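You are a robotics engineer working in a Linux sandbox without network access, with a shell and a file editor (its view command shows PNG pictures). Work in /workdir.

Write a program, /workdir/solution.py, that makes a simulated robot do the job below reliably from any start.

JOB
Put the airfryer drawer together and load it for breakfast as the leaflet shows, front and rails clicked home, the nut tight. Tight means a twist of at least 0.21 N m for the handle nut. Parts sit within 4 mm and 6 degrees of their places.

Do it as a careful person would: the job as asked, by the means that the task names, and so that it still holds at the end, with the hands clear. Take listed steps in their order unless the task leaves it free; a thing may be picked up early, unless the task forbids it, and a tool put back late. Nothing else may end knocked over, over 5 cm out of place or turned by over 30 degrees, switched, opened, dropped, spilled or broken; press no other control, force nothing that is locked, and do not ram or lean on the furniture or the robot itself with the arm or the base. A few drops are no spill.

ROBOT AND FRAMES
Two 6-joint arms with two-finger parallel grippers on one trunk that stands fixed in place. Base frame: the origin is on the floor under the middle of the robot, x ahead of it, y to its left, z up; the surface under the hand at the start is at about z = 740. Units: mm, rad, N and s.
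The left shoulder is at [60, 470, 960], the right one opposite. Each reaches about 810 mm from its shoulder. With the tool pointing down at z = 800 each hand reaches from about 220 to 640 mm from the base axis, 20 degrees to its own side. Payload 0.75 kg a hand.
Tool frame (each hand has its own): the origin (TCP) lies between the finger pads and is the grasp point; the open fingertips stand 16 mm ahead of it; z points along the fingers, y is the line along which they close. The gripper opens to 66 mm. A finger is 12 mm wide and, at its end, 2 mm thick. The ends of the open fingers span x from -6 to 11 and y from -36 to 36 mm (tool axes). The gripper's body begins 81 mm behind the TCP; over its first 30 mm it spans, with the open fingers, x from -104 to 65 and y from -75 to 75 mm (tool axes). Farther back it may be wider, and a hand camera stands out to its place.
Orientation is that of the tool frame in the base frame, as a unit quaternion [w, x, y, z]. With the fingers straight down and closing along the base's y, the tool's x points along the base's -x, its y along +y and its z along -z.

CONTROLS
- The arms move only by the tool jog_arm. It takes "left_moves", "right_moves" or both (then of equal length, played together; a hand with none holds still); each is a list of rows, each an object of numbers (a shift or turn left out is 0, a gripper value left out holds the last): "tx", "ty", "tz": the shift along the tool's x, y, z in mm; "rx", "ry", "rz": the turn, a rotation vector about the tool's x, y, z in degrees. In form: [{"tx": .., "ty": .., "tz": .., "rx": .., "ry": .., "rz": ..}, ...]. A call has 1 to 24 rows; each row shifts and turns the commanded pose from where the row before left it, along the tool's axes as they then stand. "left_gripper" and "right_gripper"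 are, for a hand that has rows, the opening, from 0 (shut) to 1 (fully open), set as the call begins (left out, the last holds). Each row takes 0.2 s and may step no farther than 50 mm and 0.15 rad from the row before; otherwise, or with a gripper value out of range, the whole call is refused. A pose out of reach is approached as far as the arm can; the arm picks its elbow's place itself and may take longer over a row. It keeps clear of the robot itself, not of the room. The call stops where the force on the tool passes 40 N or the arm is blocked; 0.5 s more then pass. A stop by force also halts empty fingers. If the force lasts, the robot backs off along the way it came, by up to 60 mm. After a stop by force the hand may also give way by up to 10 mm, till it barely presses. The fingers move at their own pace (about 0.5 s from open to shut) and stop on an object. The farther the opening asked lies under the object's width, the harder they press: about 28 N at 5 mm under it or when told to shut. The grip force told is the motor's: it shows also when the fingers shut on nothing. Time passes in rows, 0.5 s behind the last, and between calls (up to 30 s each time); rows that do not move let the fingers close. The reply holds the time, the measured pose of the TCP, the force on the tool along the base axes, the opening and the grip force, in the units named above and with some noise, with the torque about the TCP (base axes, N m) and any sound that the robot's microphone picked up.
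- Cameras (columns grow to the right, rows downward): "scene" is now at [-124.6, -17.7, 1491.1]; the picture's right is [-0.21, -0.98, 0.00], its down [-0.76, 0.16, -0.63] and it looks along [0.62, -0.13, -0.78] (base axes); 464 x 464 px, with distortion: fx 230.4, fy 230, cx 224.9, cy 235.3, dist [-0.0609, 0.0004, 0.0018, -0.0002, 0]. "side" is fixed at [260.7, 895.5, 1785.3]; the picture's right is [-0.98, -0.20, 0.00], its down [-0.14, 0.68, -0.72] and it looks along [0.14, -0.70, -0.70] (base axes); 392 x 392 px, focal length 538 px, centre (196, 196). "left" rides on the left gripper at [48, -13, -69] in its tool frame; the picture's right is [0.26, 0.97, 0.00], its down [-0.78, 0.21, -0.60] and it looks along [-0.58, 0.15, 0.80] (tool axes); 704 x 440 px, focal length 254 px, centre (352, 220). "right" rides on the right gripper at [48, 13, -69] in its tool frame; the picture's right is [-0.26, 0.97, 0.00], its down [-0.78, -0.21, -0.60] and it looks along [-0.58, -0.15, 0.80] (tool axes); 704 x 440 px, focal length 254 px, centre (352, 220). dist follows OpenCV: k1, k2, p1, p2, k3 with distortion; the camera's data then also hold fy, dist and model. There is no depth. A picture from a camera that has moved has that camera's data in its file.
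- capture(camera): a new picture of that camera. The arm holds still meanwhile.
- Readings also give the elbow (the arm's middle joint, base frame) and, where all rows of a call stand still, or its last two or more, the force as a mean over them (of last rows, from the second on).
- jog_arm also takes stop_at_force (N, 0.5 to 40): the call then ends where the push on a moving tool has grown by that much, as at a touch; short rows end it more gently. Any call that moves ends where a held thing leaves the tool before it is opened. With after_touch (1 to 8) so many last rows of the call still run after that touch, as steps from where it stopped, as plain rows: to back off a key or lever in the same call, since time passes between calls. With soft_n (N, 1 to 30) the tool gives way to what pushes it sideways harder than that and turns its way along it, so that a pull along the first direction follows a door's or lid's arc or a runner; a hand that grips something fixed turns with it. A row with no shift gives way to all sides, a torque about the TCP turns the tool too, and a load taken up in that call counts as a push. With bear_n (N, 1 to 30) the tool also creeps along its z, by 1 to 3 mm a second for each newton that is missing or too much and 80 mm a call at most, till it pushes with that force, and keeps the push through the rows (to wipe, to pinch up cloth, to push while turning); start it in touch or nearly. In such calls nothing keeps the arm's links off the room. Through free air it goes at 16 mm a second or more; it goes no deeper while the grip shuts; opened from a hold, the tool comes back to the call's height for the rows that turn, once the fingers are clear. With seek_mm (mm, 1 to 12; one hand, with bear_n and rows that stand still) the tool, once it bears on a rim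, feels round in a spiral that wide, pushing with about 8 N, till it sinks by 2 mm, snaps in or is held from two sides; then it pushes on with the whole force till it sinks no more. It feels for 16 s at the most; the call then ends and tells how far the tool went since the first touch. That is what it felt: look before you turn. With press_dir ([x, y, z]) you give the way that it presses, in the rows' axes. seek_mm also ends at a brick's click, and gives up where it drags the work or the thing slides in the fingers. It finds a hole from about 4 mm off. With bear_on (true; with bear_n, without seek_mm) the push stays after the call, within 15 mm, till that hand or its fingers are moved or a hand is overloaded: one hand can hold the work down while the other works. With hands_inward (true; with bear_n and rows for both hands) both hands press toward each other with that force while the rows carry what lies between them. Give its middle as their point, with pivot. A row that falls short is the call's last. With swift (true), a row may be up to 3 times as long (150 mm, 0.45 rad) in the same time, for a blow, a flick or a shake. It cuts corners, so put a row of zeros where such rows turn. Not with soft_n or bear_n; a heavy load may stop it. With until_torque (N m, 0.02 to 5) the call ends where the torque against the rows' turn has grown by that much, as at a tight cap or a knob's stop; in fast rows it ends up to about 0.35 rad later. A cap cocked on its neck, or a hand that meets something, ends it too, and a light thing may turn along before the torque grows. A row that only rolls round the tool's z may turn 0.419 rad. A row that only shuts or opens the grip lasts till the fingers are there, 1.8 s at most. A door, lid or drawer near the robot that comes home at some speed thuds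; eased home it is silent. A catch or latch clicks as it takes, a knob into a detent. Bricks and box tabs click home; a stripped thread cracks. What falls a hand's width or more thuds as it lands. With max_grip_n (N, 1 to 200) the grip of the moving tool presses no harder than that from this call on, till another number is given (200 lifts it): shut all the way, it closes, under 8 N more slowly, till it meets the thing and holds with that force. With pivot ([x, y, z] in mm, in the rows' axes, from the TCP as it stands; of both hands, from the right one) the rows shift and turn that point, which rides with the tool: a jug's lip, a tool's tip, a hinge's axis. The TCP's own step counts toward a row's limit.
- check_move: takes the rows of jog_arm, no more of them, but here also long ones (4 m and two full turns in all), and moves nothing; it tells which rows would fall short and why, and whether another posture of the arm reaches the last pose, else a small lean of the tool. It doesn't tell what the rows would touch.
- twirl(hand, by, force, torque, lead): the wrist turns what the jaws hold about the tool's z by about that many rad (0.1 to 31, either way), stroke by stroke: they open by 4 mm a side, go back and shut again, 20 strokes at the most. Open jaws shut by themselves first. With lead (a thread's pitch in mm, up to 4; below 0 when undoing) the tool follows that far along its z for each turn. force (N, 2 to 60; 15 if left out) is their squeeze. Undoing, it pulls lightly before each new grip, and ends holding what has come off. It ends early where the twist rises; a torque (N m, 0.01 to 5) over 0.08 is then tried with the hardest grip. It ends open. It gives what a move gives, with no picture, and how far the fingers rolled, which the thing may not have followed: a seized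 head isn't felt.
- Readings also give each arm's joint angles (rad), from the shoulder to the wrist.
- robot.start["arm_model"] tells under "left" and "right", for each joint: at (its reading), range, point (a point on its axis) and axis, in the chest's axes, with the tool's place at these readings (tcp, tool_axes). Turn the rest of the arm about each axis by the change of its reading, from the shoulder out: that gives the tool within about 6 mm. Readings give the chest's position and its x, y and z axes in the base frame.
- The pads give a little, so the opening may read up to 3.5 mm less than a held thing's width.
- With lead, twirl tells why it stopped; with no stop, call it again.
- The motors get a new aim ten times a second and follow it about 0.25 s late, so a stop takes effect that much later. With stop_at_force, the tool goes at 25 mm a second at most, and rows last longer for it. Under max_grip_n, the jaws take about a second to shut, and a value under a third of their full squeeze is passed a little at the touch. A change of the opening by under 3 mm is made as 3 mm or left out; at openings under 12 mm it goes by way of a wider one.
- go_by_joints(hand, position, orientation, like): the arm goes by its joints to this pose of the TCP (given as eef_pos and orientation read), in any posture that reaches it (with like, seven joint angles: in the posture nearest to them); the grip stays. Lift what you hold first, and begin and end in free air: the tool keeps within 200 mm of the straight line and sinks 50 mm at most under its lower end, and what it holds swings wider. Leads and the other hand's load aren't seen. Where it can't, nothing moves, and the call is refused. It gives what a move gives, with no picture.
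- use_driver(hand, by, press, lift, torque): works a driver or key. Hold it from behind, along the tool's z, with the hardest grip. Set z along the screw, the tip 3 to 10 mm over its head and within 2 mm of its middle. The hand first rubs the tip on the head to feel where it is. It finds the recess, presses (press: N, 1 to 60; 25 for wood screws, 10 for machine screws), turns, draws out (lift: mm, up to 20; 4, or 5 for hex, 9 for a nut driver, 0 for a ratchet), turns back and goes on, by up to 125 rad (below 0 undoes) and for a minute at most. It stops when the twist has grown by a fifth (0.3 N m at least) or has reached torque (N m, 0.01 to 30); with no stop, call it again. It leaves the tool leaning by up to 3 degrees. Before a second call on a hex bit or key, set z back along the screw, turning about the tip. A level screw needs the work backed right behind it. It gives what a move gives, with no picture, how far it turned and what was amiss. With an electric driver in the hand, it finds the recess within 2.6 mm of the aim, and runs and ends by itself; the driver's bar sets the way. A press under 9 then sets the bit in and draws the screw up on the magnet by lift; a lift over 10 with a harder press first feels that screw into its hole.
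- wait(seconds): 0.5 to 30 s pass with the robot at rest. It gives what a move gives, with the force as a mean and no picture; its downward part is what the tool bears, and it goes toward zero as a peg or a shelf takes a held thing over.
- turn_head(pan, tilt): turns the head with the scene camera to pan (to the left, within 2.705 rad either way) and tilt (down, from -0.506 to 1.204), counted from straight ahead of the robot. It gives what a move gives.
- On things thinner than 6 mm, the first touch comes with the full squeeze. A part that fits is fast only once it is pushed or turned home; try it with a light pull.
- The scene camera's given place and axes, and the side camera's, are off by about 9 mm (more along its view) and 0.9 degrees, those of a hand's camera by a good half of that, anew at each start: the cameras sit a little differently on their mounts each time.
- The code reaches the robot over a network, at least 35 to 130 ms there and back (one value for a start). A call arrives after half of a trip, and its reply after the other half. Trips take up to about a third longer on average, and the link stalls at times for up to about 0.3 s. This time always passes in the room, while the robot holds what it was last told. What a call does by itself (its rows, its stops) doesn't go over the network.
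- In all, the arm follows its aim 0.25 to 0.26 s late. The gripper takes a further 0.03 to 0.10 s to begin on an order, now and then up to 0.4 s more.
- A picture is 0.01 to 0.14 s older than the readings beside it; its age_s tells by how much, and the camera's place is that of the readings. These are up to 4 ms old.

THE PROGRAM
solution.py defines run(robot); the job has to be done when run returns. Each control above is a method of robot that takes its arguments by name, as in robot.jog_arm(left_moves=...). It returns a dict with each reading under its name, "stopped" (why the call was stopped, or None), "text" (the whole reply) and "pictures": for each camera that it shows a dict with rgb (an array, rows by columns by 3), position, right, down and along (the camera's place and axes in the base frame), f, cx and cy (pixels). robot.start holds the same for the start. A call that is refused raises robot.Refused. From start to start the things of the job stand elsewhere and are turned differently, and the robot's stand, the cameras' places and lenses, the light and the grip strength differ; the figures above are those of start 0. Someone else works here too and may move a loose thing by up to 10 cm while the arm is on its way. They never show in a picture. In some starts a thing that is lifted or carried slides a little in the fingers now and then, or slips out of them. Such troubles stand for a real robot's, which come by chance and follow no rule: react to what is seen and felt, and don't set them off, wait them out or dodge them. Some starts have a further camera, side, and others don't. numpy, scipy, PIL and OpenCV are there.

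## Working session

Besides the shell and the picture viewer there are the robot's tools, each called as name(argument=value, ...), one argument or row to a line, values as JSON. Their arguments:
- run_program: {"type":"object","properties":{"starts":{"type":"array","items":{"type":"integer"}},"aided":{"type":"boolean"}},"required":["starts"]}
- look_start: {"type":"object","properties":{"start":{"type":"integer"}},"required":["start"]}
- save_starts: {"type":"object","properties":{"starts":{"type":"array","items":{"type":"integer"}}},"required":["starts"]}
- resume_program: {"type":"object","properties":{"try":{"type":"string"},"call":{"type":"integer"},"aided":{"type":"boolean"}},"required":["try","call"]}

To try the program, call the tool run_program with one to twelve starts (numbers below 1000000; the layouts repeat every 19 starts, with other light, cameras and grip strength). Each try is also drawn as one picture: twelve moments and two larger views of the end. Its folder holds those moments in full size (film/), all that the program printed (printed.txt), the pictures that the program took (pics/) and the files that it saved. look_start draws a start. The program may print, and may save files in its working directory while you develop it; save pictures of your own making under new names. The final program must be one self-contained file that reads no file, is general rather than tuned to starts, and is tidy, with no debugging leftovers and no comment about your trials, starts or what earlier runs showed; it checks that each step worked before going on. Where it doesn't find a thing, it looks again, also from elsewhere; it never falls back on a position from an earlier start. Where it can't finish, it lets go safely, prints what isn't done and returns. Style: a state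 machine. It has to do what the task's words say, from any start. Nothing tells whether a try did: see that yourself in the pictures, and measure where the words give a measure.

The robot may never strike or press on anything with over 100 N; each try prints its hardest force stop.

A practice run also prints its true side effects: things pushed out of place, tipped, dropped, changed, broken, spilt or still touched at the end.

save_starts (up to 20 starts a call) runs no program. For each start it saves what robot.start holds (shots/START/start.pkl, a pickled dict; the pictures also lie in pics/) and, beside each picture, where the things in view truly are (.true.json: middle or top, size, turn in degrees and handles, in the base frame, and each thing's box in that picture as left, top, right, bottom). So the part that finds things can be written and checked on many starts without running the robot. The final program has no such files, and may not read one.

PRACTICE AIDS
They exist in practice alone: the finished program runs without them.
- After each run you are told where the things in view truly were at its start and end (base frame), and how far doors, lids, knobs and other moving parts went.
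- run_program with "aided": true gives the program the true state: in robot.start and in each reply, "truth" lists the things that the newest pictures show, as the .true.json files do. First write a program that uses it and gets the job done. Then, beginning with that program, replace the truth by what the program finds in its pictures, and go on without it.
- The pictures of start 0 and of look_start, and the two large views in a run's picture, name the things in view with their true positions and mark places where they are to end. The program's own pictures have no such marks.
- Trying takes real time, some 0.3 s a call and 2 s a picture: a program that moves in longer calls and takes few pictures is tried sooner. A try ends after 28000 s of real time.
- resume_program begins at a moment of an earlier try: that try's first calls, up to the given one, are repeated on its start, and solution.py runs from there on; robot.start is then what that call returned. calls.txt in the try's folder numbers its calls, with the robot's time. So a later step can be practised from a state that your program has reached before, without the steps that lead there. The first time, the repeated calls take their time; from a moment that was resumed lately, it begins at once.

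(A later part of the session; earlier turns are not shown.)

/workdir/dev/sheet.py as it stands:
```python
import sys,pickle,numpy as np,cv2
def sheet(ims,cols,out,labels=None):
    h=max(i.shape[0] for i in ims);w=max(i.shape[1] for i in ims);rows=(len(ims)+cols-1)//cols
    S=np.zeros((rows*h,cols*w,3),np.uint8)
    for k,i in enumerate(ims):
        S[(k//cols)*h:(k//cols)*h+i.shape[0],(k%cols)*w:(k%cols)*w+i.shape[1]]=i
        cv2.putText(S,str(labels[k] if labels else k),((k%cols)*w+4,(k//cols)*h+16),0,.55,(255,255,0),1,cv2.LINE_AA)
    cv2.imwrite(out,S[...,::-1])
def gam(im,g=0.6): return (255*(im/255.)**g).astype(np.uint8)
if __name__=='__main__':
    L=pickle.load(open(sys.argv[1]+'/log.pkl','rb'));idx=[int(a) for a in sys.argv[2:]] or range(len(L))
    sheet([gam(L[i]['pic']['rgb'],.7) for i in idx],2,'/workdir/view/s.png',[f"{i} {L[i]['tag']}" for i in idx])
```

run_program(
  starts=[0],
  aided=true,
)

```text
start 0: the program ran to its end; ended at 167 s after 144 calls; force stops 0; side effects: none; picture: runs/005_start0/film.png
truly, at the start (base frame, mm): fryer pan middle [495.0, -111.0, 789.0], turned -90.0 degrees; drawer handle middle [365.0, -280.0, 757.0], turned -90.0 degrees; crisper plate middle [535.0, 117.0, 773.0], turned -19.0 degrees; teal egg mould middle [280.0, 211.0, 768.0], turned -127.0 degrees; orange egg mould middle [352.0, 76.0, 768.0], turned -170.0 degrees; orange egg mould middle [360.0, 167.0, 768.0], turned 88.0 degrees; teal egg mould middle [411.0, 311.0, 768.0], turned 70.0 degrees; sausage spit middle [436.0, -404.0, 763.0], turned -90.0 degrees; sausage spit middle [436.0, -444.0, 763.0], turned -90.0 degrees; sausage spit middle [436.0, -484.0, 763.0], turned -90.0 degrees; sausage spit middle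 [436.0, -524.0, 763.0], turned -90.0 degrees; drawer front middle [500.0, -304.0, 790.0], turned -90.0 degrees; handle nut middle [308.0, -280.0, 755.0], turned -90.0 degrees; notched rail middle [365.0, -100.0, 761.0], turned -90.0 degrees; notched rail middle [322.0, -116.0, 753.0], turned 82.0 degrees; white kitchen board middle [440.0, -120.0, 755.0], turned -90.0 degrees
truly, at the end (base frame, mm): fryer pan middle [495.0, -111.0, 789.0], turned -90.0 degrees; drawer handle middle [365.0, -280.0, 757.0], turned -90.0 degrees; crisper plate middle [535.0, 117.0, 773.0], turned -19.0 degrees; teal egg mould middle [280.0, 211.0, 768.0], turned -127.0 degrees; orange egg mould middle [352.0, 76.0, 768.0], turned -170.0 degrees; orange egg mould middle [360.0, 167.0, 768.0], turned 88.0 degrees; teal egg mould middle [411.0, 311.0, 768.0], turned 70.0 degrees; sausage spit middle [436.0, -404.0, 763.0], turned -90.0 degrees; sausage spit middle [436.0, -444.0, 763.0], turned -90.0 degrees; sausage spit middle [436.0, -484.0, 763.0], turned -90.0 degrees; sausage spit middle [436.0, -524.0, 763.0], turned -90.0 degrees; drawer front middle [500.0, -304.0, 790.0], turned -90.0 degrees; handle nut middle [308.0, -280.0, 755.0], turned -90.0 degrees; notched rail middle [365.0, -100.0, 761.0], turned -90.0 degrees; notched rail middle [322.0, -116.0, 753.0], turned 82.0 degrees; white kitchen board middle [440.0, -120.0, 755.0], turned -90.0 degrees
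  920.  ] -> [498.8, -364.1, 905.6] None
cap 4 right front az-90 el30 d160
go right [ 483.83 -350.81  920.  ] -> [482.4, -352.7, 907.9] None
cap 5 right front az-140 el40 d150
go right [ 532.2  -321.44  920.  ] -> [528.8, -324.3, 910.5] None
cap 6 right front az-90 el85 d150
go right [ 486.46 -304.79  920.  ] -> [484.5, -306.5, 906.7] None
cap 7 right front az150 el55 d150
go right [ 488.54 -333.85  920.  ] -> [487.0, -333.8, 907.2] None
cap 8 right front az180 el60 d140
go right [ 377.99 -278.84  920.  ] -> [374.0, -281.5, 913.2] None
cap 9 right handle az180 el85 d130
go right [ 314.84 -272.42  920.  ] -> [314.5, -274.5, 914.2] None
cap 10 right handle az180 el45 d160
go right [ 351.56 -314.56  920.  ] -> [345.7, -314.7, 914.2] None
cap 11 right handle az-90 el45 d160
go right [ 357.33 -264.85  920.  ] -> [353.9, -268.9, 913.7] None
cap 12 right handle az90 el50 d140
go right [ 372.3 -103.2  920. ] -> [371.0, -108.8, 911.2] None
cap 13 right rail az180 el85 d130
go right [ 287.53 -101.51  920.  ] -> [287.1, -103.5, 907.9] None
cap 14 right rail az180 el40 d180
go right [ 354.24 -167.61  920.  ] -> [351.7, -167.7, 908.9] None
cap 15 right rail az-90 el40 d180
go right [347.94 -90.71 920.  ] -> [346.4, -94.6, 911.6] None
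cap 16 right rail az0 el60 d130
go right [ 324.1  -138.36  920.  ] -> [324.4, -141.0, 909.2] None
cap 17 right rail az-135 el45 d160
go right [ 460.68 -474.06  920.  ] -> [455.8, -474.0, 913.3] None
cap 18 right spit az180 el85 d150
go right [ 386.83 -466.8   920.  ] -> [385.1, -468.0, 914.7] None
cap 19 right spit az180 el40 d170
go right [ 448.61 -493.25  920.  ] -> [443.3, -491.6, 913.0] None
cap 20 right spit az-90 el45 d150
go right [ 513.12 -126.3   923.5 ] -> [511.1, -128.8, 912.1] None
cap 21 right pan az180 el85 d200
go right [443.22 -86.76 920.  ] -> [441.1, -88.4, 899.6] None
cap 22 right pan az180 el55 d200
go right [ 489.86 -167.23  920.  ] -> [487.7, -168.2, 902.1] None
cap 23 right pan az-120 el55 d200
go right [ 300 -350 1000] -> [300.6, -348.5, 995.5] None
go left [548.79 141.23 920.  ] -> [548.0, 146.5, 908.8] None
cap 24 left plate az180 el85 d170
go left [502.3  144.92 920.  ] -> [502.1, 149.2, 901.3] None
cap 25 left plate az150 el45 d170
go left [533.25 191.56 920.  ] -> [527.7, 192.6, 908.3] None
cap 26 left plate az100 el35 d190
go left [382.19 149.7  920.  ] -> [378.7, 154.4, 900.4] None
cap 27 left mould az180 el85 d140
go left [306.06 202.62 920.  ] -> [306.9, 204.7, 914.0] None
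cap 28 left mould az150 el35 d180
```

```bash
cd /workdir; python3 dev/sheet.py runs/005_start0 0 1 2 3 4 5; cp view/s.png view/s1.png;  python3 dev/sheet.py runs/005_start0 6 7 8 9 10 11; cp view/s.png view/s2.png; python3 dev/sheet.py runs/005_start0 13 14 15 16 18 19; cp view/s.png view/s3.png; python3 dev/sheet.py runs/005_start0 21 22 24 25 26 28
```

```text
(no output)
```

View /workdir/view/s1.png

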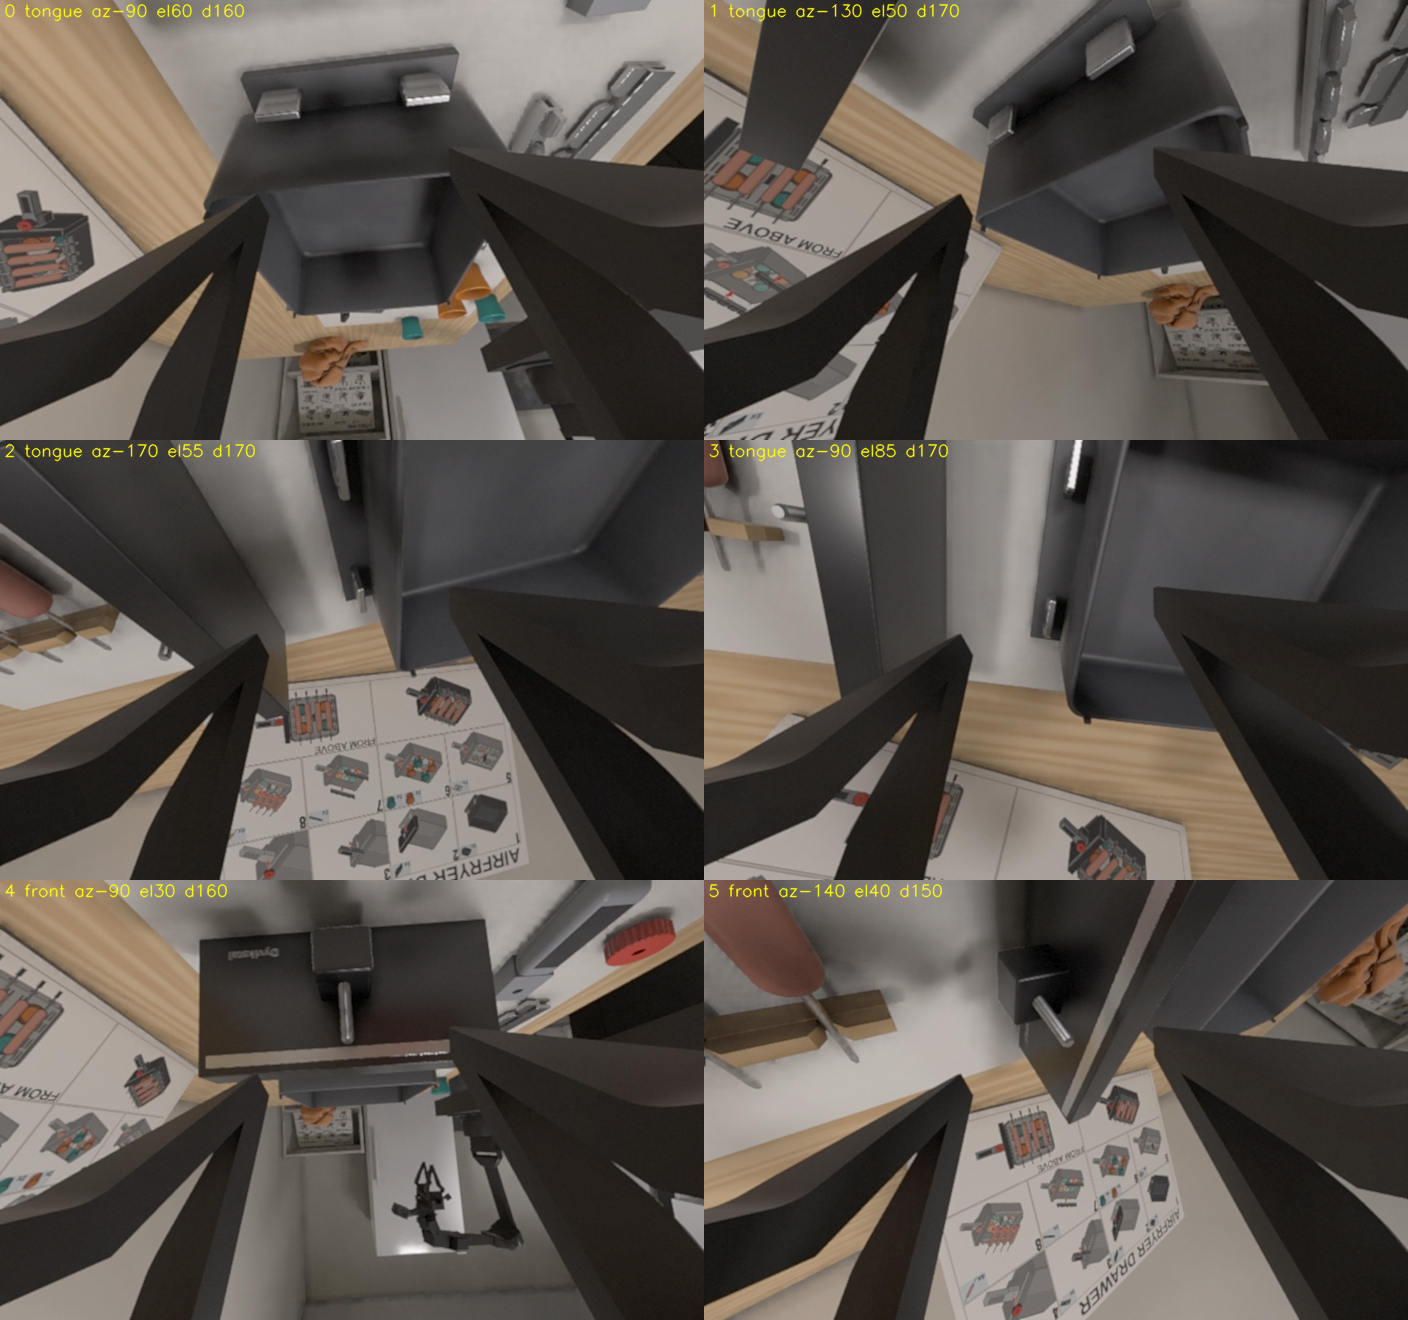

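View /workdir/view/s2.png

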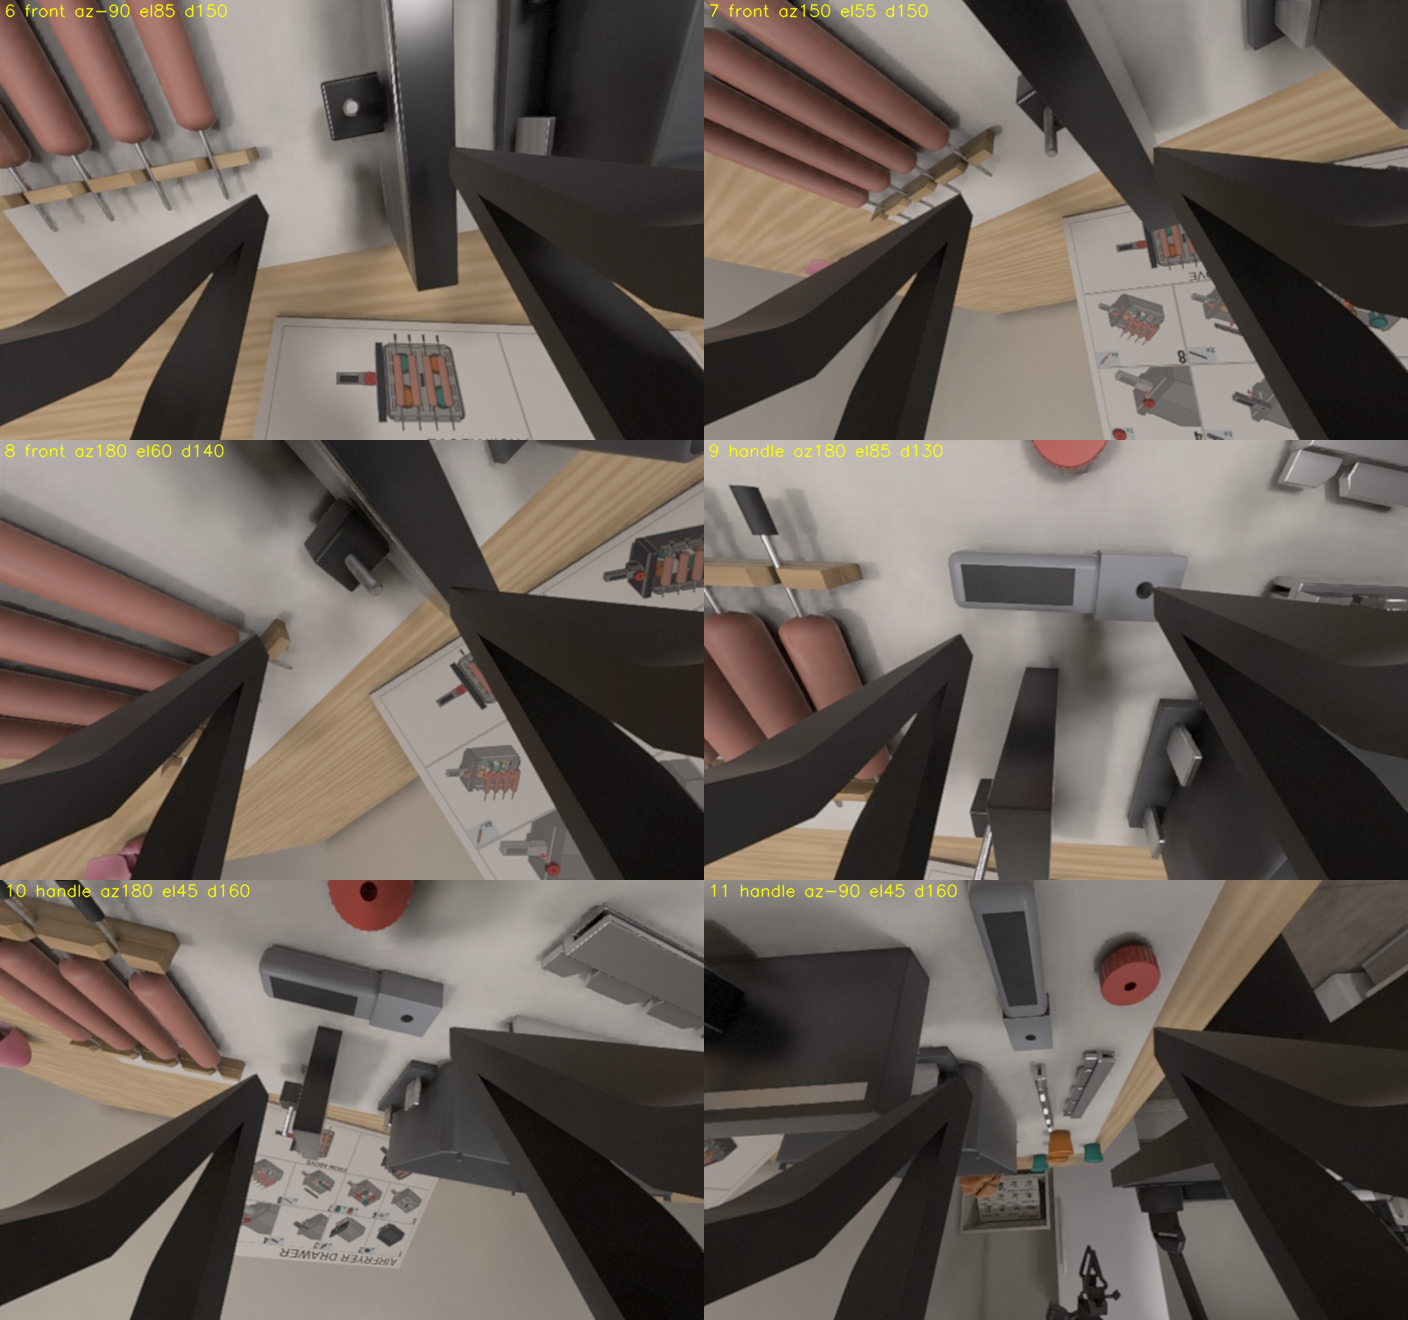

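View /workdir/view/s3.png

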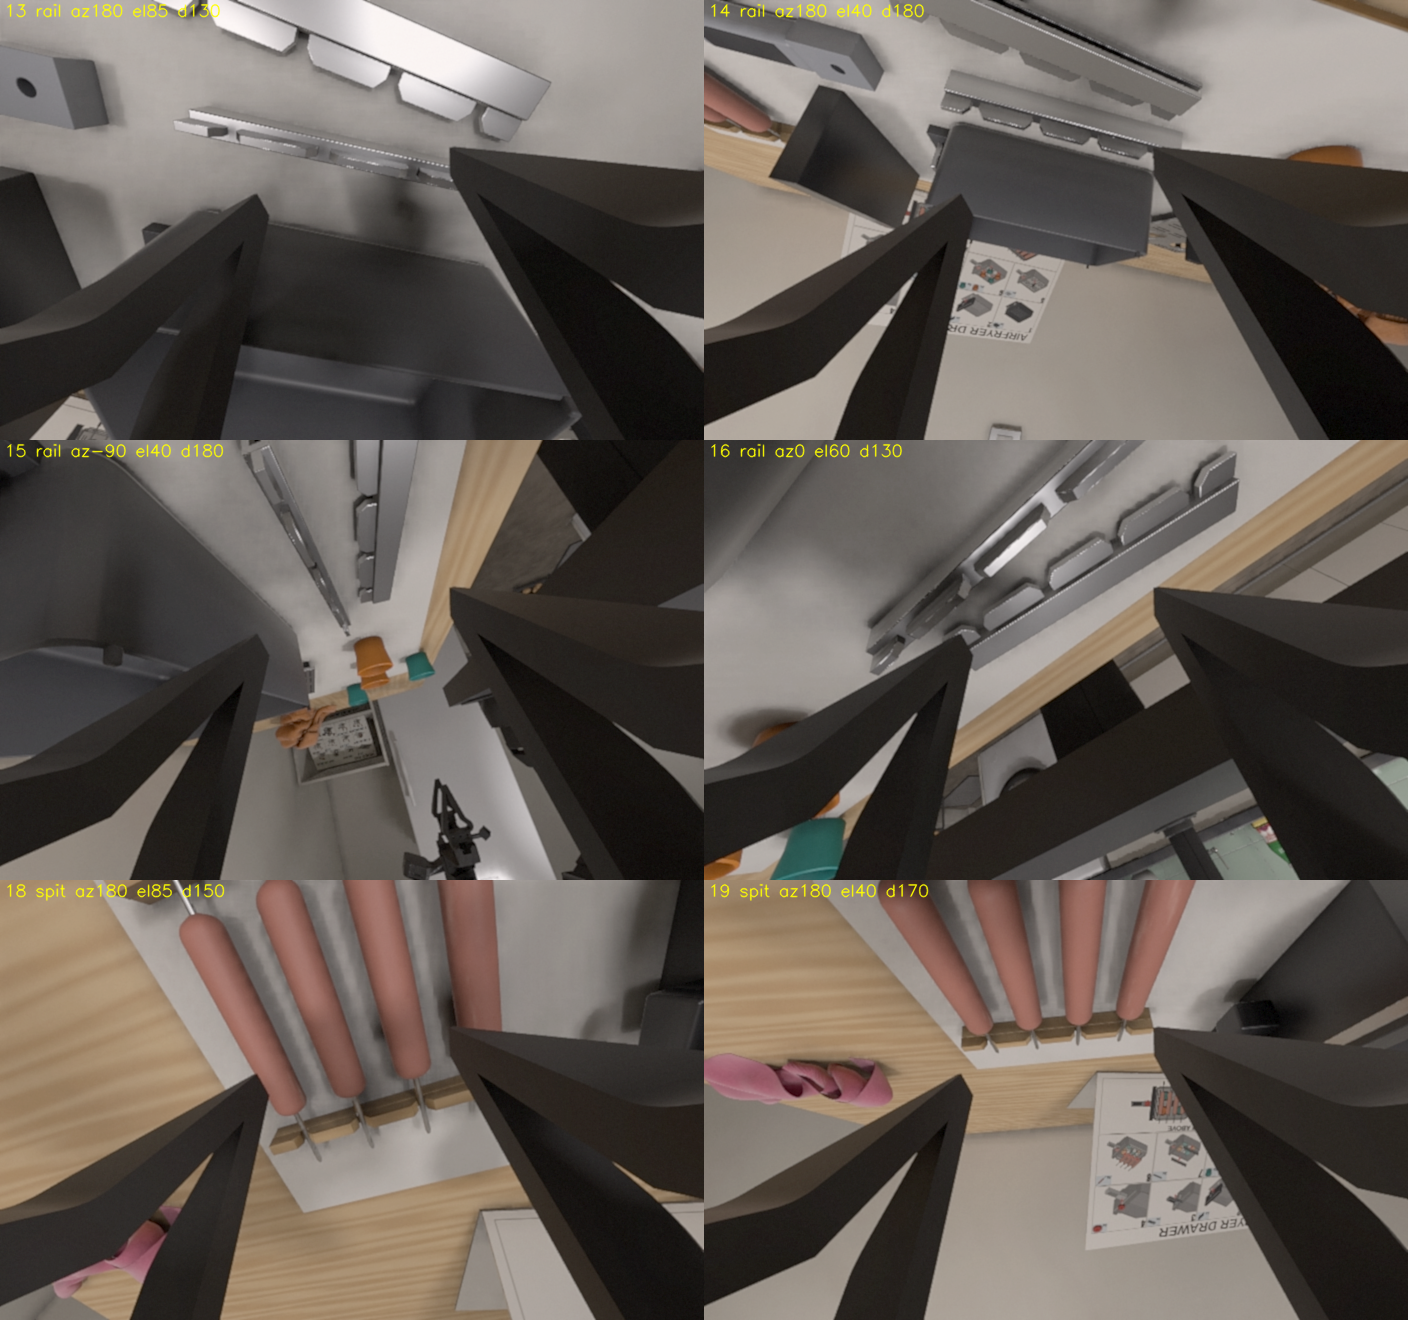

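View /workdir/view/s.png

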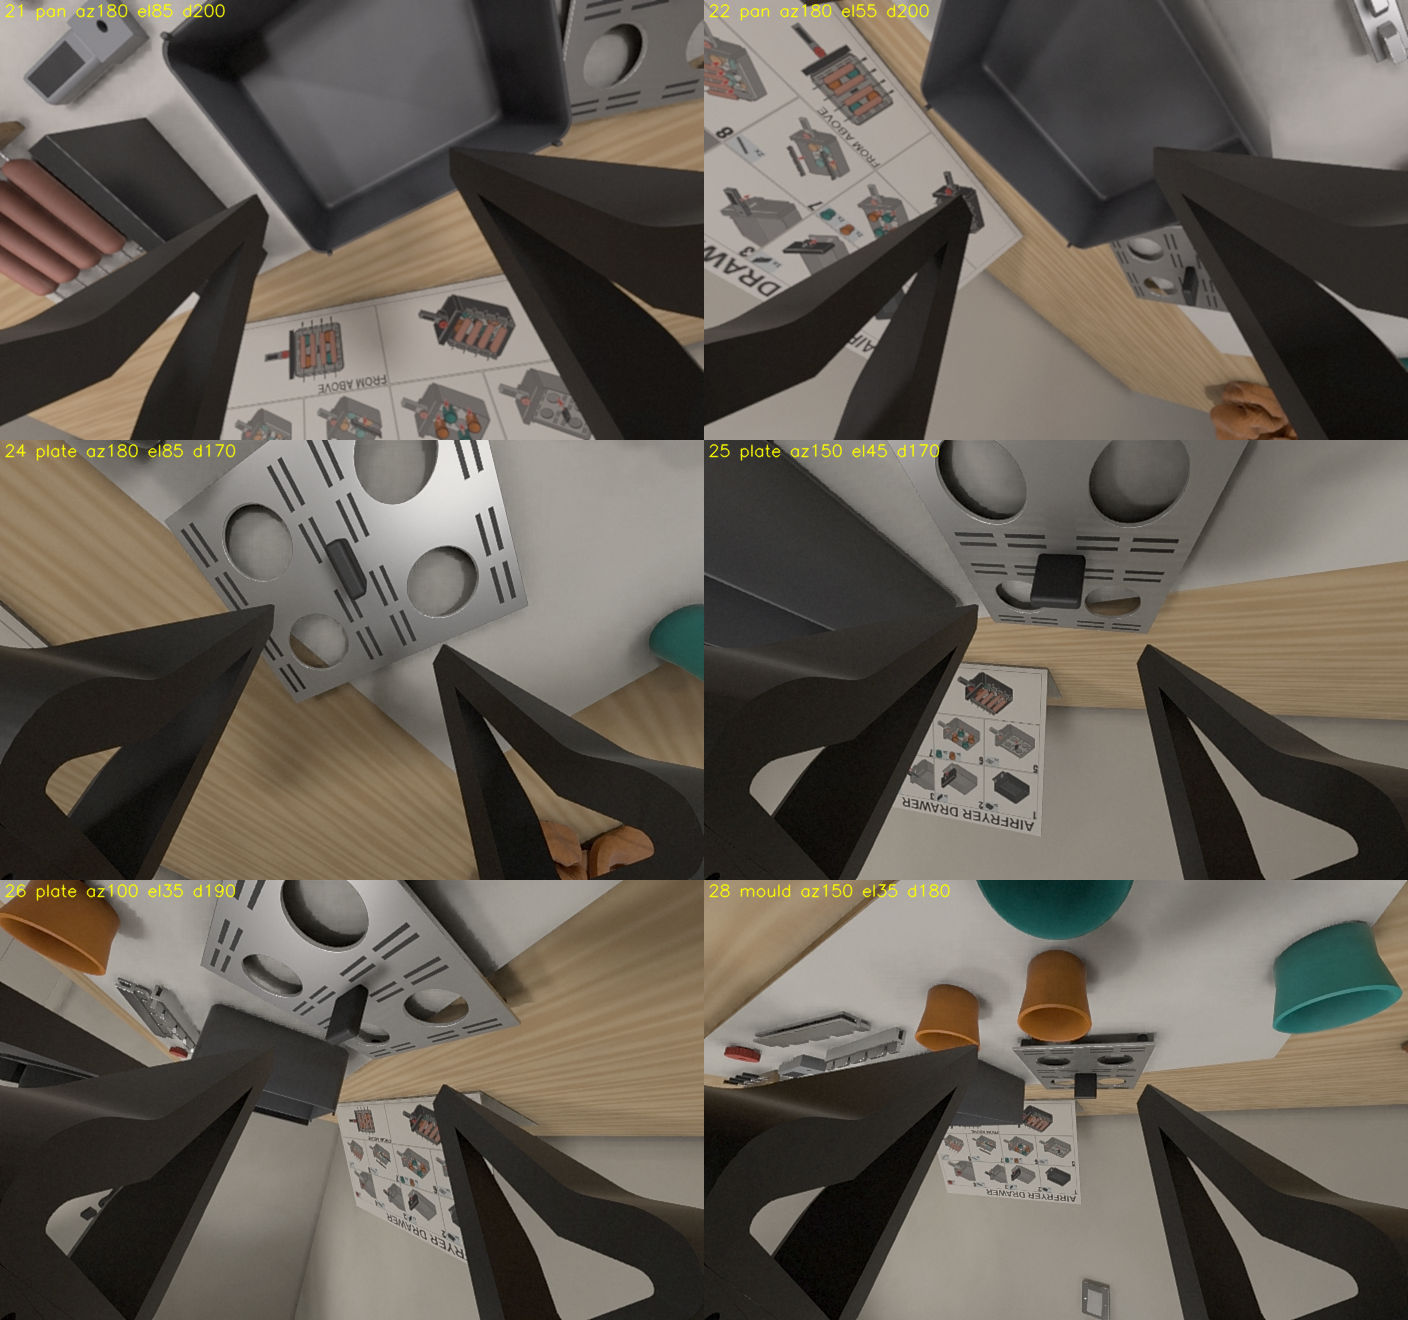

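```bash
cd /workdir; cat > dev/crop.py <<'EOF'
from sheet import *
def crops(run,specs,out='/workdir/view/s.png',cols=2,g=.6,size=(660,440)):
    L=pickle.load(open(run+'/log.pkl','rb')) if isinstance(run,str) else run;ims=[];lab=[]
    for i,x,y,z in specs:
        M=np.array([[z,0,size[0]/2-z*x],[0,z,size[1]/2-z*y]],float)
        ims.append(gam(cv2.warpAffine(L[i]['pic']['rgb'],M,size,flags=cv2.INTER_CUBIC),g));lab.append(f'{i} ({x},{y}) x{z}')
    sheet(ims,cols,out,lab)
EOF
cd dev; python3 -c "
from crop import *
crops('../runs/005_start0',[(0,420,90,5),(9,470,330,3.5),(10,610,70,4.5),(13,490,100,4.5),(15,110,210,4),(11,385,200,4.5)])
"; cd ..; python3 -c "
import json
S={}
for s in range(19):
    for t in json.load(open(f'shots/{s}/pics/000_scene.true.json'))['things']: S.setdefault(t['name'],set()).add(tuple(t['size']))
print(S)"
```

```text
{'fryer pan': {(213.0, 160.0, 83.0)}, 'drawer handle': {(100.0, 28.0, 18.0)}, 'crisper plate': {(176.0, 146.0, 50.0)}, 'teal egg mould': {(48.0, 47.0, 40.0)}, 'orange egg mould': {(48.0, 47.0, 40.0)}, 'sausage spit': {(22.0, 208.0, 22.0)}, 'drawer front': {(48.0, 170.0, 84.0)}, 'handle nut': {(29.0, 29.0, 15.0)}, 'notched rail': {(160.0, 11.0, 26.0)}, 'white kitchen board': {(900.0, 330.0, 31.0)}}
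```

View /workdir/view/s.png

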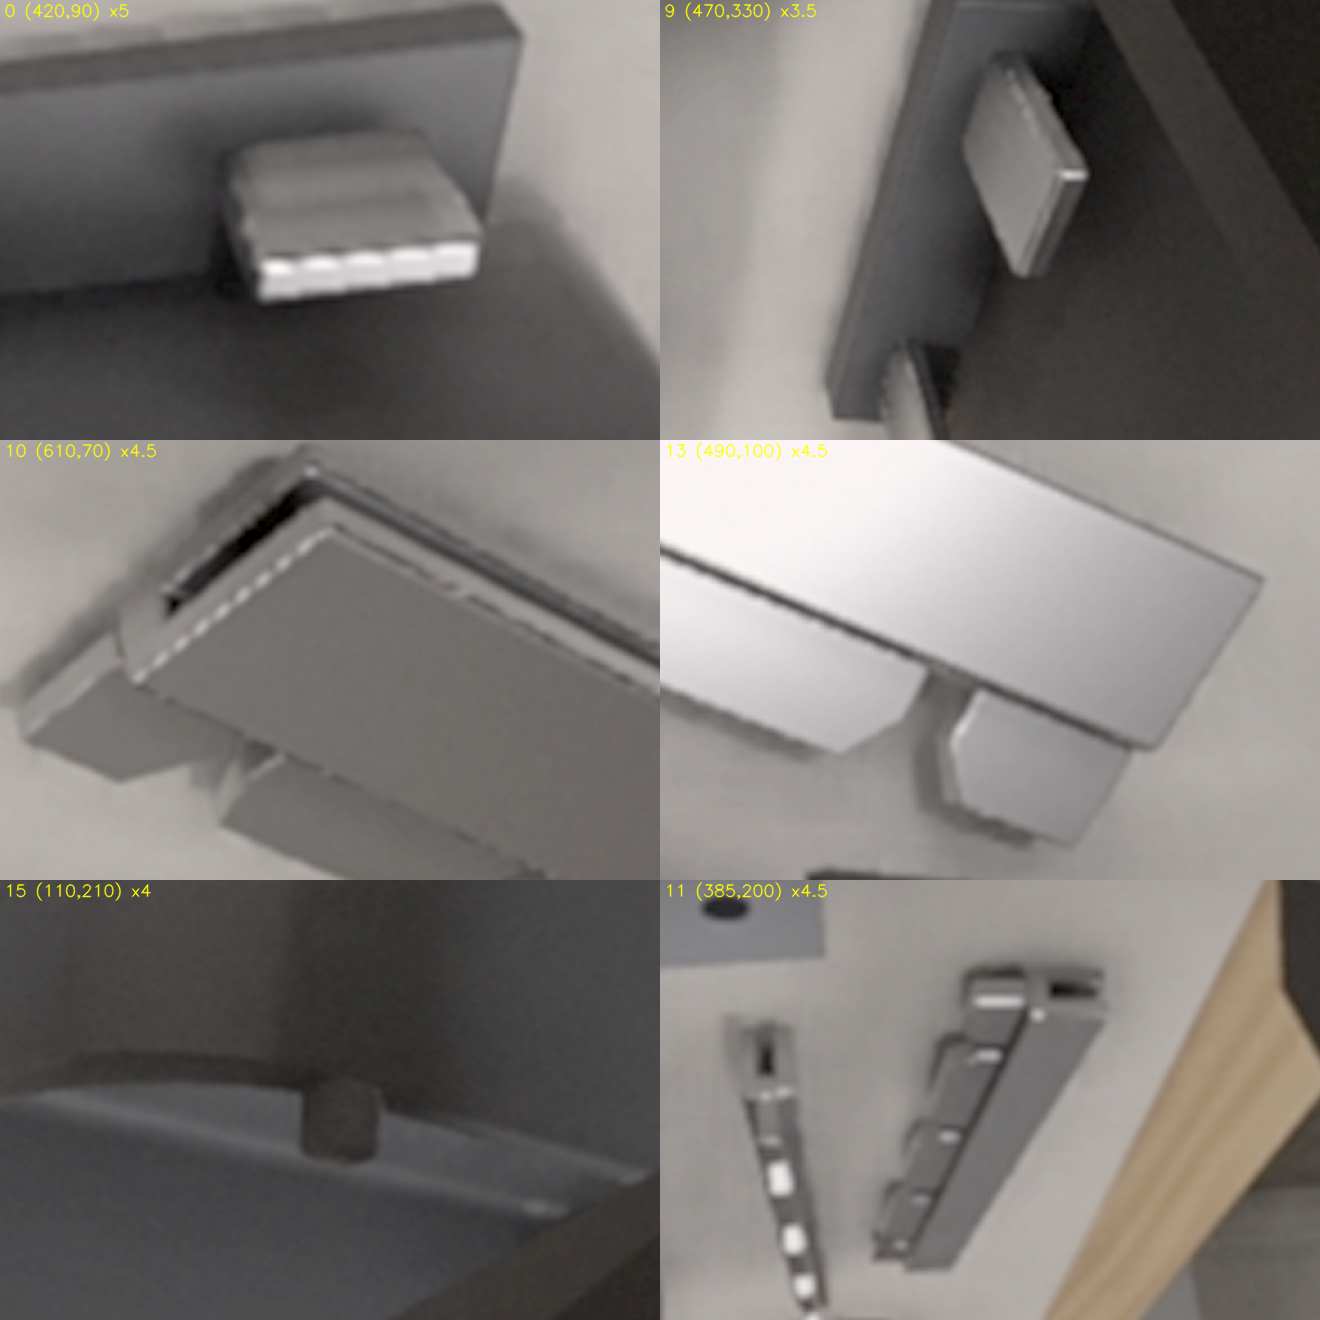

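```bash
mkdir -p /workdir/src; cd /workdir/src; cat > a_geom.py <<'EOF'
import itertools

import cv2
import numpy as np
from scipy.spatial import ConvexHull

DEG = np.pi / 180
UP = np.array([0., 0., 1.])


# ---------------------------------------------------------------- poses

def rot(v):
    """Rotation matrix of a rotation vector."""
    return cv2.Rodrigues(np.asarray(v, float))[0]


def rotvec(R):
    """Rotation vector of a rotation matrix."""
    v = np.array([R[2, 1] - R[1, 2], R[0, 2] - R[2, 0], R[1, 0] - R[0, 1]]) / 2
    s, c = np.linalg.norm(v), (np.trace(R) - 1) / 2
    if s < 1e-5 and c < 0:
        return cv2.Rodrigues(np.ascontiguousarray(R))[0].ravel()
    return v * (np.arctan2(s, c) / s) if s > 1e-12 else v


def rx(a):
    c, s = np.cos(a), np.sin(a)
    return np.array([[1, 0, 0], [0, c, -s], [0, s, c]])


def ry(a):
    c, s = np.cos(a), np.sin(a)
    return np.array([[c, 0, s], [0, 1, 0], [-s, 0, c]])


def rz(a):
    c, s = np.cos(a), np.sin(a)
    return np.array([[c, -s, 0], [s, c, 0], [0, 0, 1]])


def pose(p=(0, 0, 0), R=np.eye(3)):
    T = np.eye(4)
    T[:3, :3], T[:3, 3] = R, p
    return T


def inv(T):
    return pose(-T[:3, :3].T @ T[:3, 3], T[:3, :3].T)


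def apply(T, points):
    return np.asarray(points, float) @ T[:3, :3].T + T[:3, 3]


def nudge(T, d):
    """T shifted by d[:3] and turned about its own origin by d[3:], both along the base's axes."""
    return pose(T[:3, 3] + d[:3], rot(d[3:]) @ T[:3, :3])


def between(A, B):
    """The nudge that takes A to B."""
    return np.r_[B[:3, 3] - A[:3, 3], rotvec(B[:3, :3] @ A[:3, :3].T)]


def skew(v):
    return np.array([[0, -v[2], v[1]], [v[2], 0, -v[0]], [-v[1], v[0], 0]])


def unit(v):
    v = np.asarray(v, float)
    return v / np.maximum(np.linalg.norm(v, axis=-1, keepdims=True), 1e-12)


def wrap(a, period=2 * np.pi):
    return (a + period / 2) % period - period / 2


def yaw_of(T):
    return np.arctan2(T[1, 0], T[0, 0])


def from_quaternion(q):
    q = unit(q)
    return np.eye(3) + 2 * q[0] * skew(q[1:]) + 2 * skew(q[1:]) @ skew(q[1:])


def to_quaternion(R):
    v = rotvec(R)
    a = np.linalg.norm(v)
    return [float(x) for x in (np.cos(a / 2), *(unit(v) * np.sin(a / 2)))]
EOF
cat > b_shape.py <<'EOF'
# ---------------------------------------------------------------- shapes

def box(x0, x1, y0, y1, z0, z1):
    return np.array(list(itertools.product((x0, x1), (y0, y1), (z0, z1))), float)


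def ring(r, z, x=0., y=0., n=28):
    a = np.arange(n) * 2 * np.pi / n
    return np.c_[x + r * np.cos(a), y + r * np.sin(a), np.full(n, float(z))]


def lathe(*steps, x=0., y=0., n=28):
    return np.vstack([ring(r, z, x, y, n) for r, z in steps])


def round_rectangle(a, b, r, z, n=5):
    t = np.linspace(0, np.pi / 2, n)
    return np.vstack([np.c_[sx * (a - r) + r * np.cos(t + k * np.pi / 2), sy * (b - r) + r * np.sin(t + k * np.pi / 2),
                            np.full(n, float(z))] for k, (sx, sy) in enumerate(((1, 1), (-1, 1), (-1, -1), (1, -1)))])


def rectangle(x0, x1, y0, y1, z):
    return np.array([(x0, y0, z), (x1, y0, z), (x1, y1, z), (x0, y1, z)], float)


def planes_of(points):
    eq = ConvexHull(points).equations
    return eq[np.unique(np.round(eq, 4), axis=0, return_index=True)[1]]


class Shape:
    """A part as convex solids that hide what lies behind them, and as edges sampled in points.

    Each sample has the normals of its two faces, and a tone: -1 where the part is darker than what
    lies beyond the edge, 1 where it is lighter, 0 where either may be."""

    def __init__(self, step=3.):
        self.step, self.solids, self.corners, self.rows = step, [], [], []

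    def _sample(self, a, b, n1, n2, sharp, tone, weight):
        length = np.linalg.norm(b - a)
        n = max(1, int(round(length / self.step)))
        for k in range(n):
            self.rows.append(np.r_[a + (b - a) * (k + .5) / n, (b - a) / length, n1, n2, sharp, tone, weight, length / n])

    def block(self, points):
        """A convex solid whose edges aren't looked for."""
        self.solids.append(planes_of(points))
        self.corners.append(np.asarray(points, float))
        return self

    def outline(self, points, tone=0, crease=.5, weight=1.):
        """The edges of a convex solid that hides nothing."""
        points = np.asarray(points, float)
        hull = ConvexHull(points)
        for f, (corners, beside) in enumerate(zip(hull.simplices, hull.neighbors)):
            for k, g in enumerate(beside):
                n1, n2 = hull.equations[f, :3], hull.equations[g, :3]
                if g > f and n1 @ n2 < .99999:
                    a, b = points[np.sort(np.delete(corners, k))]
                    self._sample(a, b, n1, n2, crease * (n1 @ n2 < .6), tone, weight)
        return self

    def solid(self, points, **how):
        return self.block(points).outline(points, **how)

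    def mark(self, loop, normal=UP, tone=0, weight=1.):
        """A convex loop on a face: a hole's rim or a patch of another colour."""
        loop, normal = np.asarray(loop, float), np.asarray(normal, float)
        for a, b in zip(loop, np.roll(loop, -1, 0)):
            out = unit(np.cross(b - a, normal))
            out *= np.sign(out @ (a - loop.mean(0)))
            self._sample(a, b, normal, out, -1, tone, weight)
        return self

    def done(self):
        rows = np.array(self.rows).reshape(-1, 16)
        buried = np.zeros(len(rows), bool)
        for eq in self.solids:
            for own, other in ((rows[:, 6:9], rows[:, 9:12]), (rows[:, 9:12], rows[:, 6:9])):
                beyond = rows[:, :3] + .2 * unit(other - own * np.sum(own * other, 1, keepdims=True)) - .05 * own
                depth = (beyond @ eq[:, :3].T + eq[:, 3]).max(1)
                flush = (depth < 0) & (((beyond + .15 * own) @ eq[:, :3].T + eq[:, 3]).max(1) > 0)
                buried |= flush & (rows[:, 12] >= 0)
            buried |= (rows[:, :3] @ eq[:, :3].T + eq[:, 3]).max(1) < -.1
        rows = rows[~buried]
        self.point, self.along, self.n1, self.n2 = (rows[:, k:k + 3] for k in (0, 3, 6, 9))
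        self.sharp, self.tone, self.weight, self.length = rows[:, 12:].T
        self.balls = [(c.mean(0), np.linalg.norm(c - c.mean(0), axis=1).max()) for c in self.corners]
        self.all = np.vstack(self.corners)
        self.centre = (self.all.min(0) + self.all.max(0)) / 2
        self.radius = np.linalg.norm(self.all - self.centre, axis=1).max()
        return self

    def hides(self, eye, points, margin=-.25):
        """Which points lie behind this shape as seen from eye (all in the shape's frame)."""
        hidden = np.zeros(len(points), bool)
        ray = points - eye
        way = unit(ray)
        for eq, (centre, radius) in zip(self.solids, self.balls):
            near = np.flatnonzero(np.linalg.norm(np.cross(way, centre - eye), axis=1) < radius + abs(margin))
            if len(near):
                start, slope = eq[:, :3] @ eye + eq[:, 3] - margin, ray[near] @ eq[:, :3].T
                t = -start / np.where(np.abs(slope) < 1e-9, 1e-9, slope)
                enter = np.where(slope <= -1e-9, t, 0).max(1)
                leave = np.where(slope > -1e-9, t, 1).min(1)
                hidden[near] |= np.maximum(enter, 0) < np.minimum(leave, 1)
        return hidden

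    def distance(self, points):
        """About how far points (in the shape's frame) lie outside it."""
        return np.min([(points @ eq[:, :3].T + eq[:, 3]).max(1) for eq in self.solids], axis=0)
EOF
cat > /workdir/dev/shapes0.py <<'EOF'
import sys
G={}
for f in ('a_geom','b_shape'): exec(open(f'/workdir/src/{f}.py').read(),globals())
P0=dict(pa=95,pb=78,pr=12,ph=80,pw=3,pf=3,lx=118,ly=62,lz=8,tx=107,tt=2,ty=40,tw=12,tz=34,gx=84,gw=2.5,gz=76,
 fx=9,fh=84,bx=39,by=15,bz0=22,bz1=44,sx=25,sr=3,sz=76,stz0=70,stz1=76,sty=80,
 hx0=-14,hx1=18,hw=12,hr=3.6,hp0=28,hp1=80,hpw=8,hz=17,hhz=16,
 nr=14.5,nh=15,nhr=3,
 rc=16,rt=2.5,rn=3,rnw=7,rnz=21,rp=40,rs=2,rsz=12,
 qz=18,qt=2,qx=42,qy=36,qr=20,kx=5,ky=14,
 mr0=17,mr1=19,mz1=22,mr2=23.5,mri=21.5,
 sl=62,sg0=-104,sg1=-86,srr=2,rkx=78,rkw=5,rky0=-424,rky1=-264)
def make(p):
    S={};g=type('p',(),p)
    s=Shape(4.)
    s.outline(np.vstack([round_rectangle(g.pa-g.pf,g.pb-g.pf,g.pr-g.pf,0),round_rectangle(g.pa-.3*g.pf,g.pb-.3*g.pf,g.pr-.3*g.pf,.3*g.pf),round_rectangle(g.pa,g.pb,g.pr,g.pf),round_rectangle(g.pa,g.pb,g.pr,g.ph)]),tone=-1)
    s.mark(round_rectangle(g.pa-g.pw,g.pb-g.pw,g.pr-g.pw,g.ph),weight=.5)
    a,b=g.pa-.5,g.pb-.5
    for k in(1,-1):
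        s.block(box(-a+8,a-8,k*b,k*(b-2),3,g.ph)).block(box(k*a,k*(a-2),-b+8,b-8,3,g.ph))
        s.solid(box(g.tx-g.tt,g.tx+g.tt,k*g.ty-g.tw,k*g.ty+g.tw,g.lz,g.tz))
        for j in(1,-1):
            s.block(np.array([(j*x,k*y,z) for x,y in((a,b-8),(a-3,b-3),(a-8,b),(a-8,b-2),(a-2,b-8)) for z in(3,g.ph)]))
            s.solid(box(j*g.gx-g.gw,j*g.gx+g.gw,k*80,k*(g.pb-g.pw),g.gz,83),tone=-1)
    s.block(box(-a+4,a-4,-b+4,b-4,0.5,3)).solid(box(g.pa-2,g.lx,-g.ly,g.ly,0,g.lz),tone=-1)
    S['pan']=s.done()
    s=Shape(4.).solid(box(-g.fx,g.fx,-85,85,0,g.fh),tone=-1).solid(box(g.fx-1,g.bx,-g.by,g.by,g.bz0,g.bz1),tone=-1)
    s.solid(lathe((g.sr,g.bz1),(g.sr,g.sz),x=g.sx,n=12))
    s.mark([(g.fx+.2,y,z) for y,z in((-g.sty,g.stz0),(g.sty,g.stz0),(g.sty,g.stz1),(-g.sty,g.stz1))],(1,0,0),tone=1)
    S['front']=s.done()
    s=Shape(3.).solid(box(g.hx0,g.hx1,-14,14,0,g.hhz),tone=-1).solid(box(g.hx1-1,g.hx0+100,-g.hw,g.hw,0,g.hz),tone=-1)
    s.mark(ring(g.hr,g.hhz,n=12),tone=-1).mark(rectangle(g.hp0,g.hp1,-g.hpw,g.hpw,18),tone=-1)
    S['handle']=s.done()
    S['nut']=Shape(3.).solid(lathe((g.nr,0),(g.nr,g.nh))).mark(ring(g.nhr,g.nh,n=12),tone=-1).done()
    s=Shape(3.).solid(box(-80,80,-5.5,5.5,0,g.rc))
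    c=[(k-1.5)*g.rp for k in range(4)]
    for a,b in zip([None]+c,c+[None]):
        o=[(-80,g.rc),(-80,26)] if a is None else [(a+g.rn,g.rc),(a+g.rn,g.rnz),(a+g.rnw,26)]
        o+=[(80,g.rc),(80,26)] if b is None else [(b-g.rn,g.rc),(b-g.rn,g.rnz),(b-g.rnw,26)]
        s.solid(np.array([(x,k*g.rt,z) for x,z in o for k in(1,-1)]))
    S['rail']=s.done()
    s=Shape(4.).solid(box(-88,88,-73,73,g.qz-g.qt,g.qz)).solid(box(-g.kx,g.kx,-g.ky,g.ky,g.qz,50),tone=-1)
    for i in(1,-1):
        for j in(1,-1): s.mark(ring(g.qr,g.qz,i*g.qx,j*g.qy))
    S['plate']=s.done()
    S['mould']=Shape(3.).solid(lathe((g.mr0,0),(g.mr1,g.mz1))).solid(lathe((g.mr1,g.mz1),(g.mr2,40))).mark(ring(g.mri,40)).done()
    s=Shape(4.);X=lambda P:P[:,[0,2,1]]
    s.solid(X(lathe((5,-g.sl),(9,-g.sl+2.5),(11,-g.sl+7),(11,g.sl-7),(9,g.sl-2.5),(5,g.sl),n=20)),crease=0).solid(X(lathe((g.srr,g.sg1),(g.srr,104),n=8))).solid(X(lathe((4,g.sg0),(4,g.sg1),n=12)),tone=-1)
    S['spit']=s.done()
    S['board']=Shape(10.).solid(box(-450,450,-165,165,-8,0),crease=0).done()
    return S
EOF
cat > /workdir/dev/ov0.py <<'EOF'
from shapes0 import *
from sheet import *
np.set_printoptions(precision=2,suppress=True,linewidth=170)
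L=pickle.load(open('/workdir/runs/005_start0/log.pkl','rb'))
def Z(x,y,z,a): return pose((x,y,z),rz(a*DEG))
W=[('pan',Z(495,-99.5,748,-90)),('front',Z(500,-289,748,-90)),('handle',Z(365,-244,748,-90)),('nut',Z(308,-280,748,0)),('rail',Z(365,-100,748,-90)),
 ('rail',Z(322,-116,753.5,82)@pose(R=rx(90*DEG))@pose((0,0,-13))),('plate',Z(535,117,748,-19)),('mould',Z(280,211,748,0)),('mould',Z(352,76,748,0)),('mould',Z(360,167,748,0)),('mould',Z(411,311,748,0)),
 *[('spit',Z(436,-404-40*k,763,-90)) for k in range(4)],('board',Z(440,-120,748,-90))]
def cam_of(p):
    U,_,V=np.linalg.svd(np.c_[p['right'],p['down'],p['along']]);return pose(p['position'],U@V)
FM={}
for h in('left','right'):
    ims=np.array([l['pic']['rgb'].max(2) for l in L if l['cam']==h]);m=(np.sort(ims,0)[-2 if h=='right' else -1]<62).astype(np.uint8);m[:130]=0
    FM[h]=cv2.dilate(cv2.morphologyEx(m,cv2.MORPH_CLOSE,np.ones((5,5))),np.ones((7,7)))
def proj(C,P): X=(P-C[:3,3])@C[:3,:3];return X[:,:2]/np.maximum(X[:,2:],1e-3)*254.5+[351.5,219.5],X[:,2]
def visible(S,W,C,h,shape=(440,704)):
    out=[]
    for k,(n,T) in enumerate(W):
        s=S[n];eye=apply(inv(T),C[:3,3]);v=unit(eye-s.point);f1=np.sum(v*s.n1,1);f2=np.sum(v*s.n2,1)
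        mark=s.sharp<0;sil=(f1*f2<0)&~mark;cre=(f1>0)&(f2>0)&(s.sharp>0);ok=sil|cre|(mark&(f1>.15))
        P=apply(T,s.point);uv,z=proj(C,P);ok&=(z>20)&(uv[:,0]>3)&(uv[:,0]<shape[1]-4)&(uv[:,1]>3)&(uv[:,1]<shape[0]-4)
        i=np.flatnonzero(ok);i=i[FM[h][uv[i,1].astype(int),uv[i,0].astype(int)]==0]
        for n2,T2 in W:
            if len(i): I=inv(T2);i=i[~S[n2].hides(apply(I,C[:3,3]),apply(I,P[i]))]
        out.append((i,np.where(cre,s.sharp,1)[i]*s.weight[i],np.where(cre,0,s.tone)[i]))
    return out
def draw(S,W,C,l,z=2,ctr=None,size=None):
    im=gam(l['pic']['rgb'],.6);size=size or(704*z,440*z);ctr=ctr or(351.5,219.5);o=np.array(size)/2-z*np.array(ctr)
    im=cv2.warpAffine(im,np.array([[z,0,o[0]],[0,z,o[1]]],float),size,flags=cv2.INTER_CUBIC)
    for (n,T),(i,w,t) in zip(W,visible(S,W,C,l['cam'])):
        s=S[n]
        if not len(i):continue
        d=s.along[i]*s.length[i,None]*.25
        for a,b in zip(proj(C,apply(T,s.point[i]-d))[0],proj(C,apply(T,s.point[i]+d))[0]):
            cv2.line(im,tuple(((a*z+o)*16).astype(int)),tuple(((b*z+o)*16).astype(int)),(0,255,0),1,cv2.LINE_AA,4)
    return im
if __name__=='__main__':
    S=make(P0)
    sheet([draw(S,W,cam_of(L[i]['pic']),L[i],1) for i in(0,4,9,10,21,24)],2,'/workdir/view/s.png')
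EOF
cd /workdir/dev; time python3 ov0.py
```

```text
real	0m1.452s
user	0m1.403s
sys	0m0.153s
```

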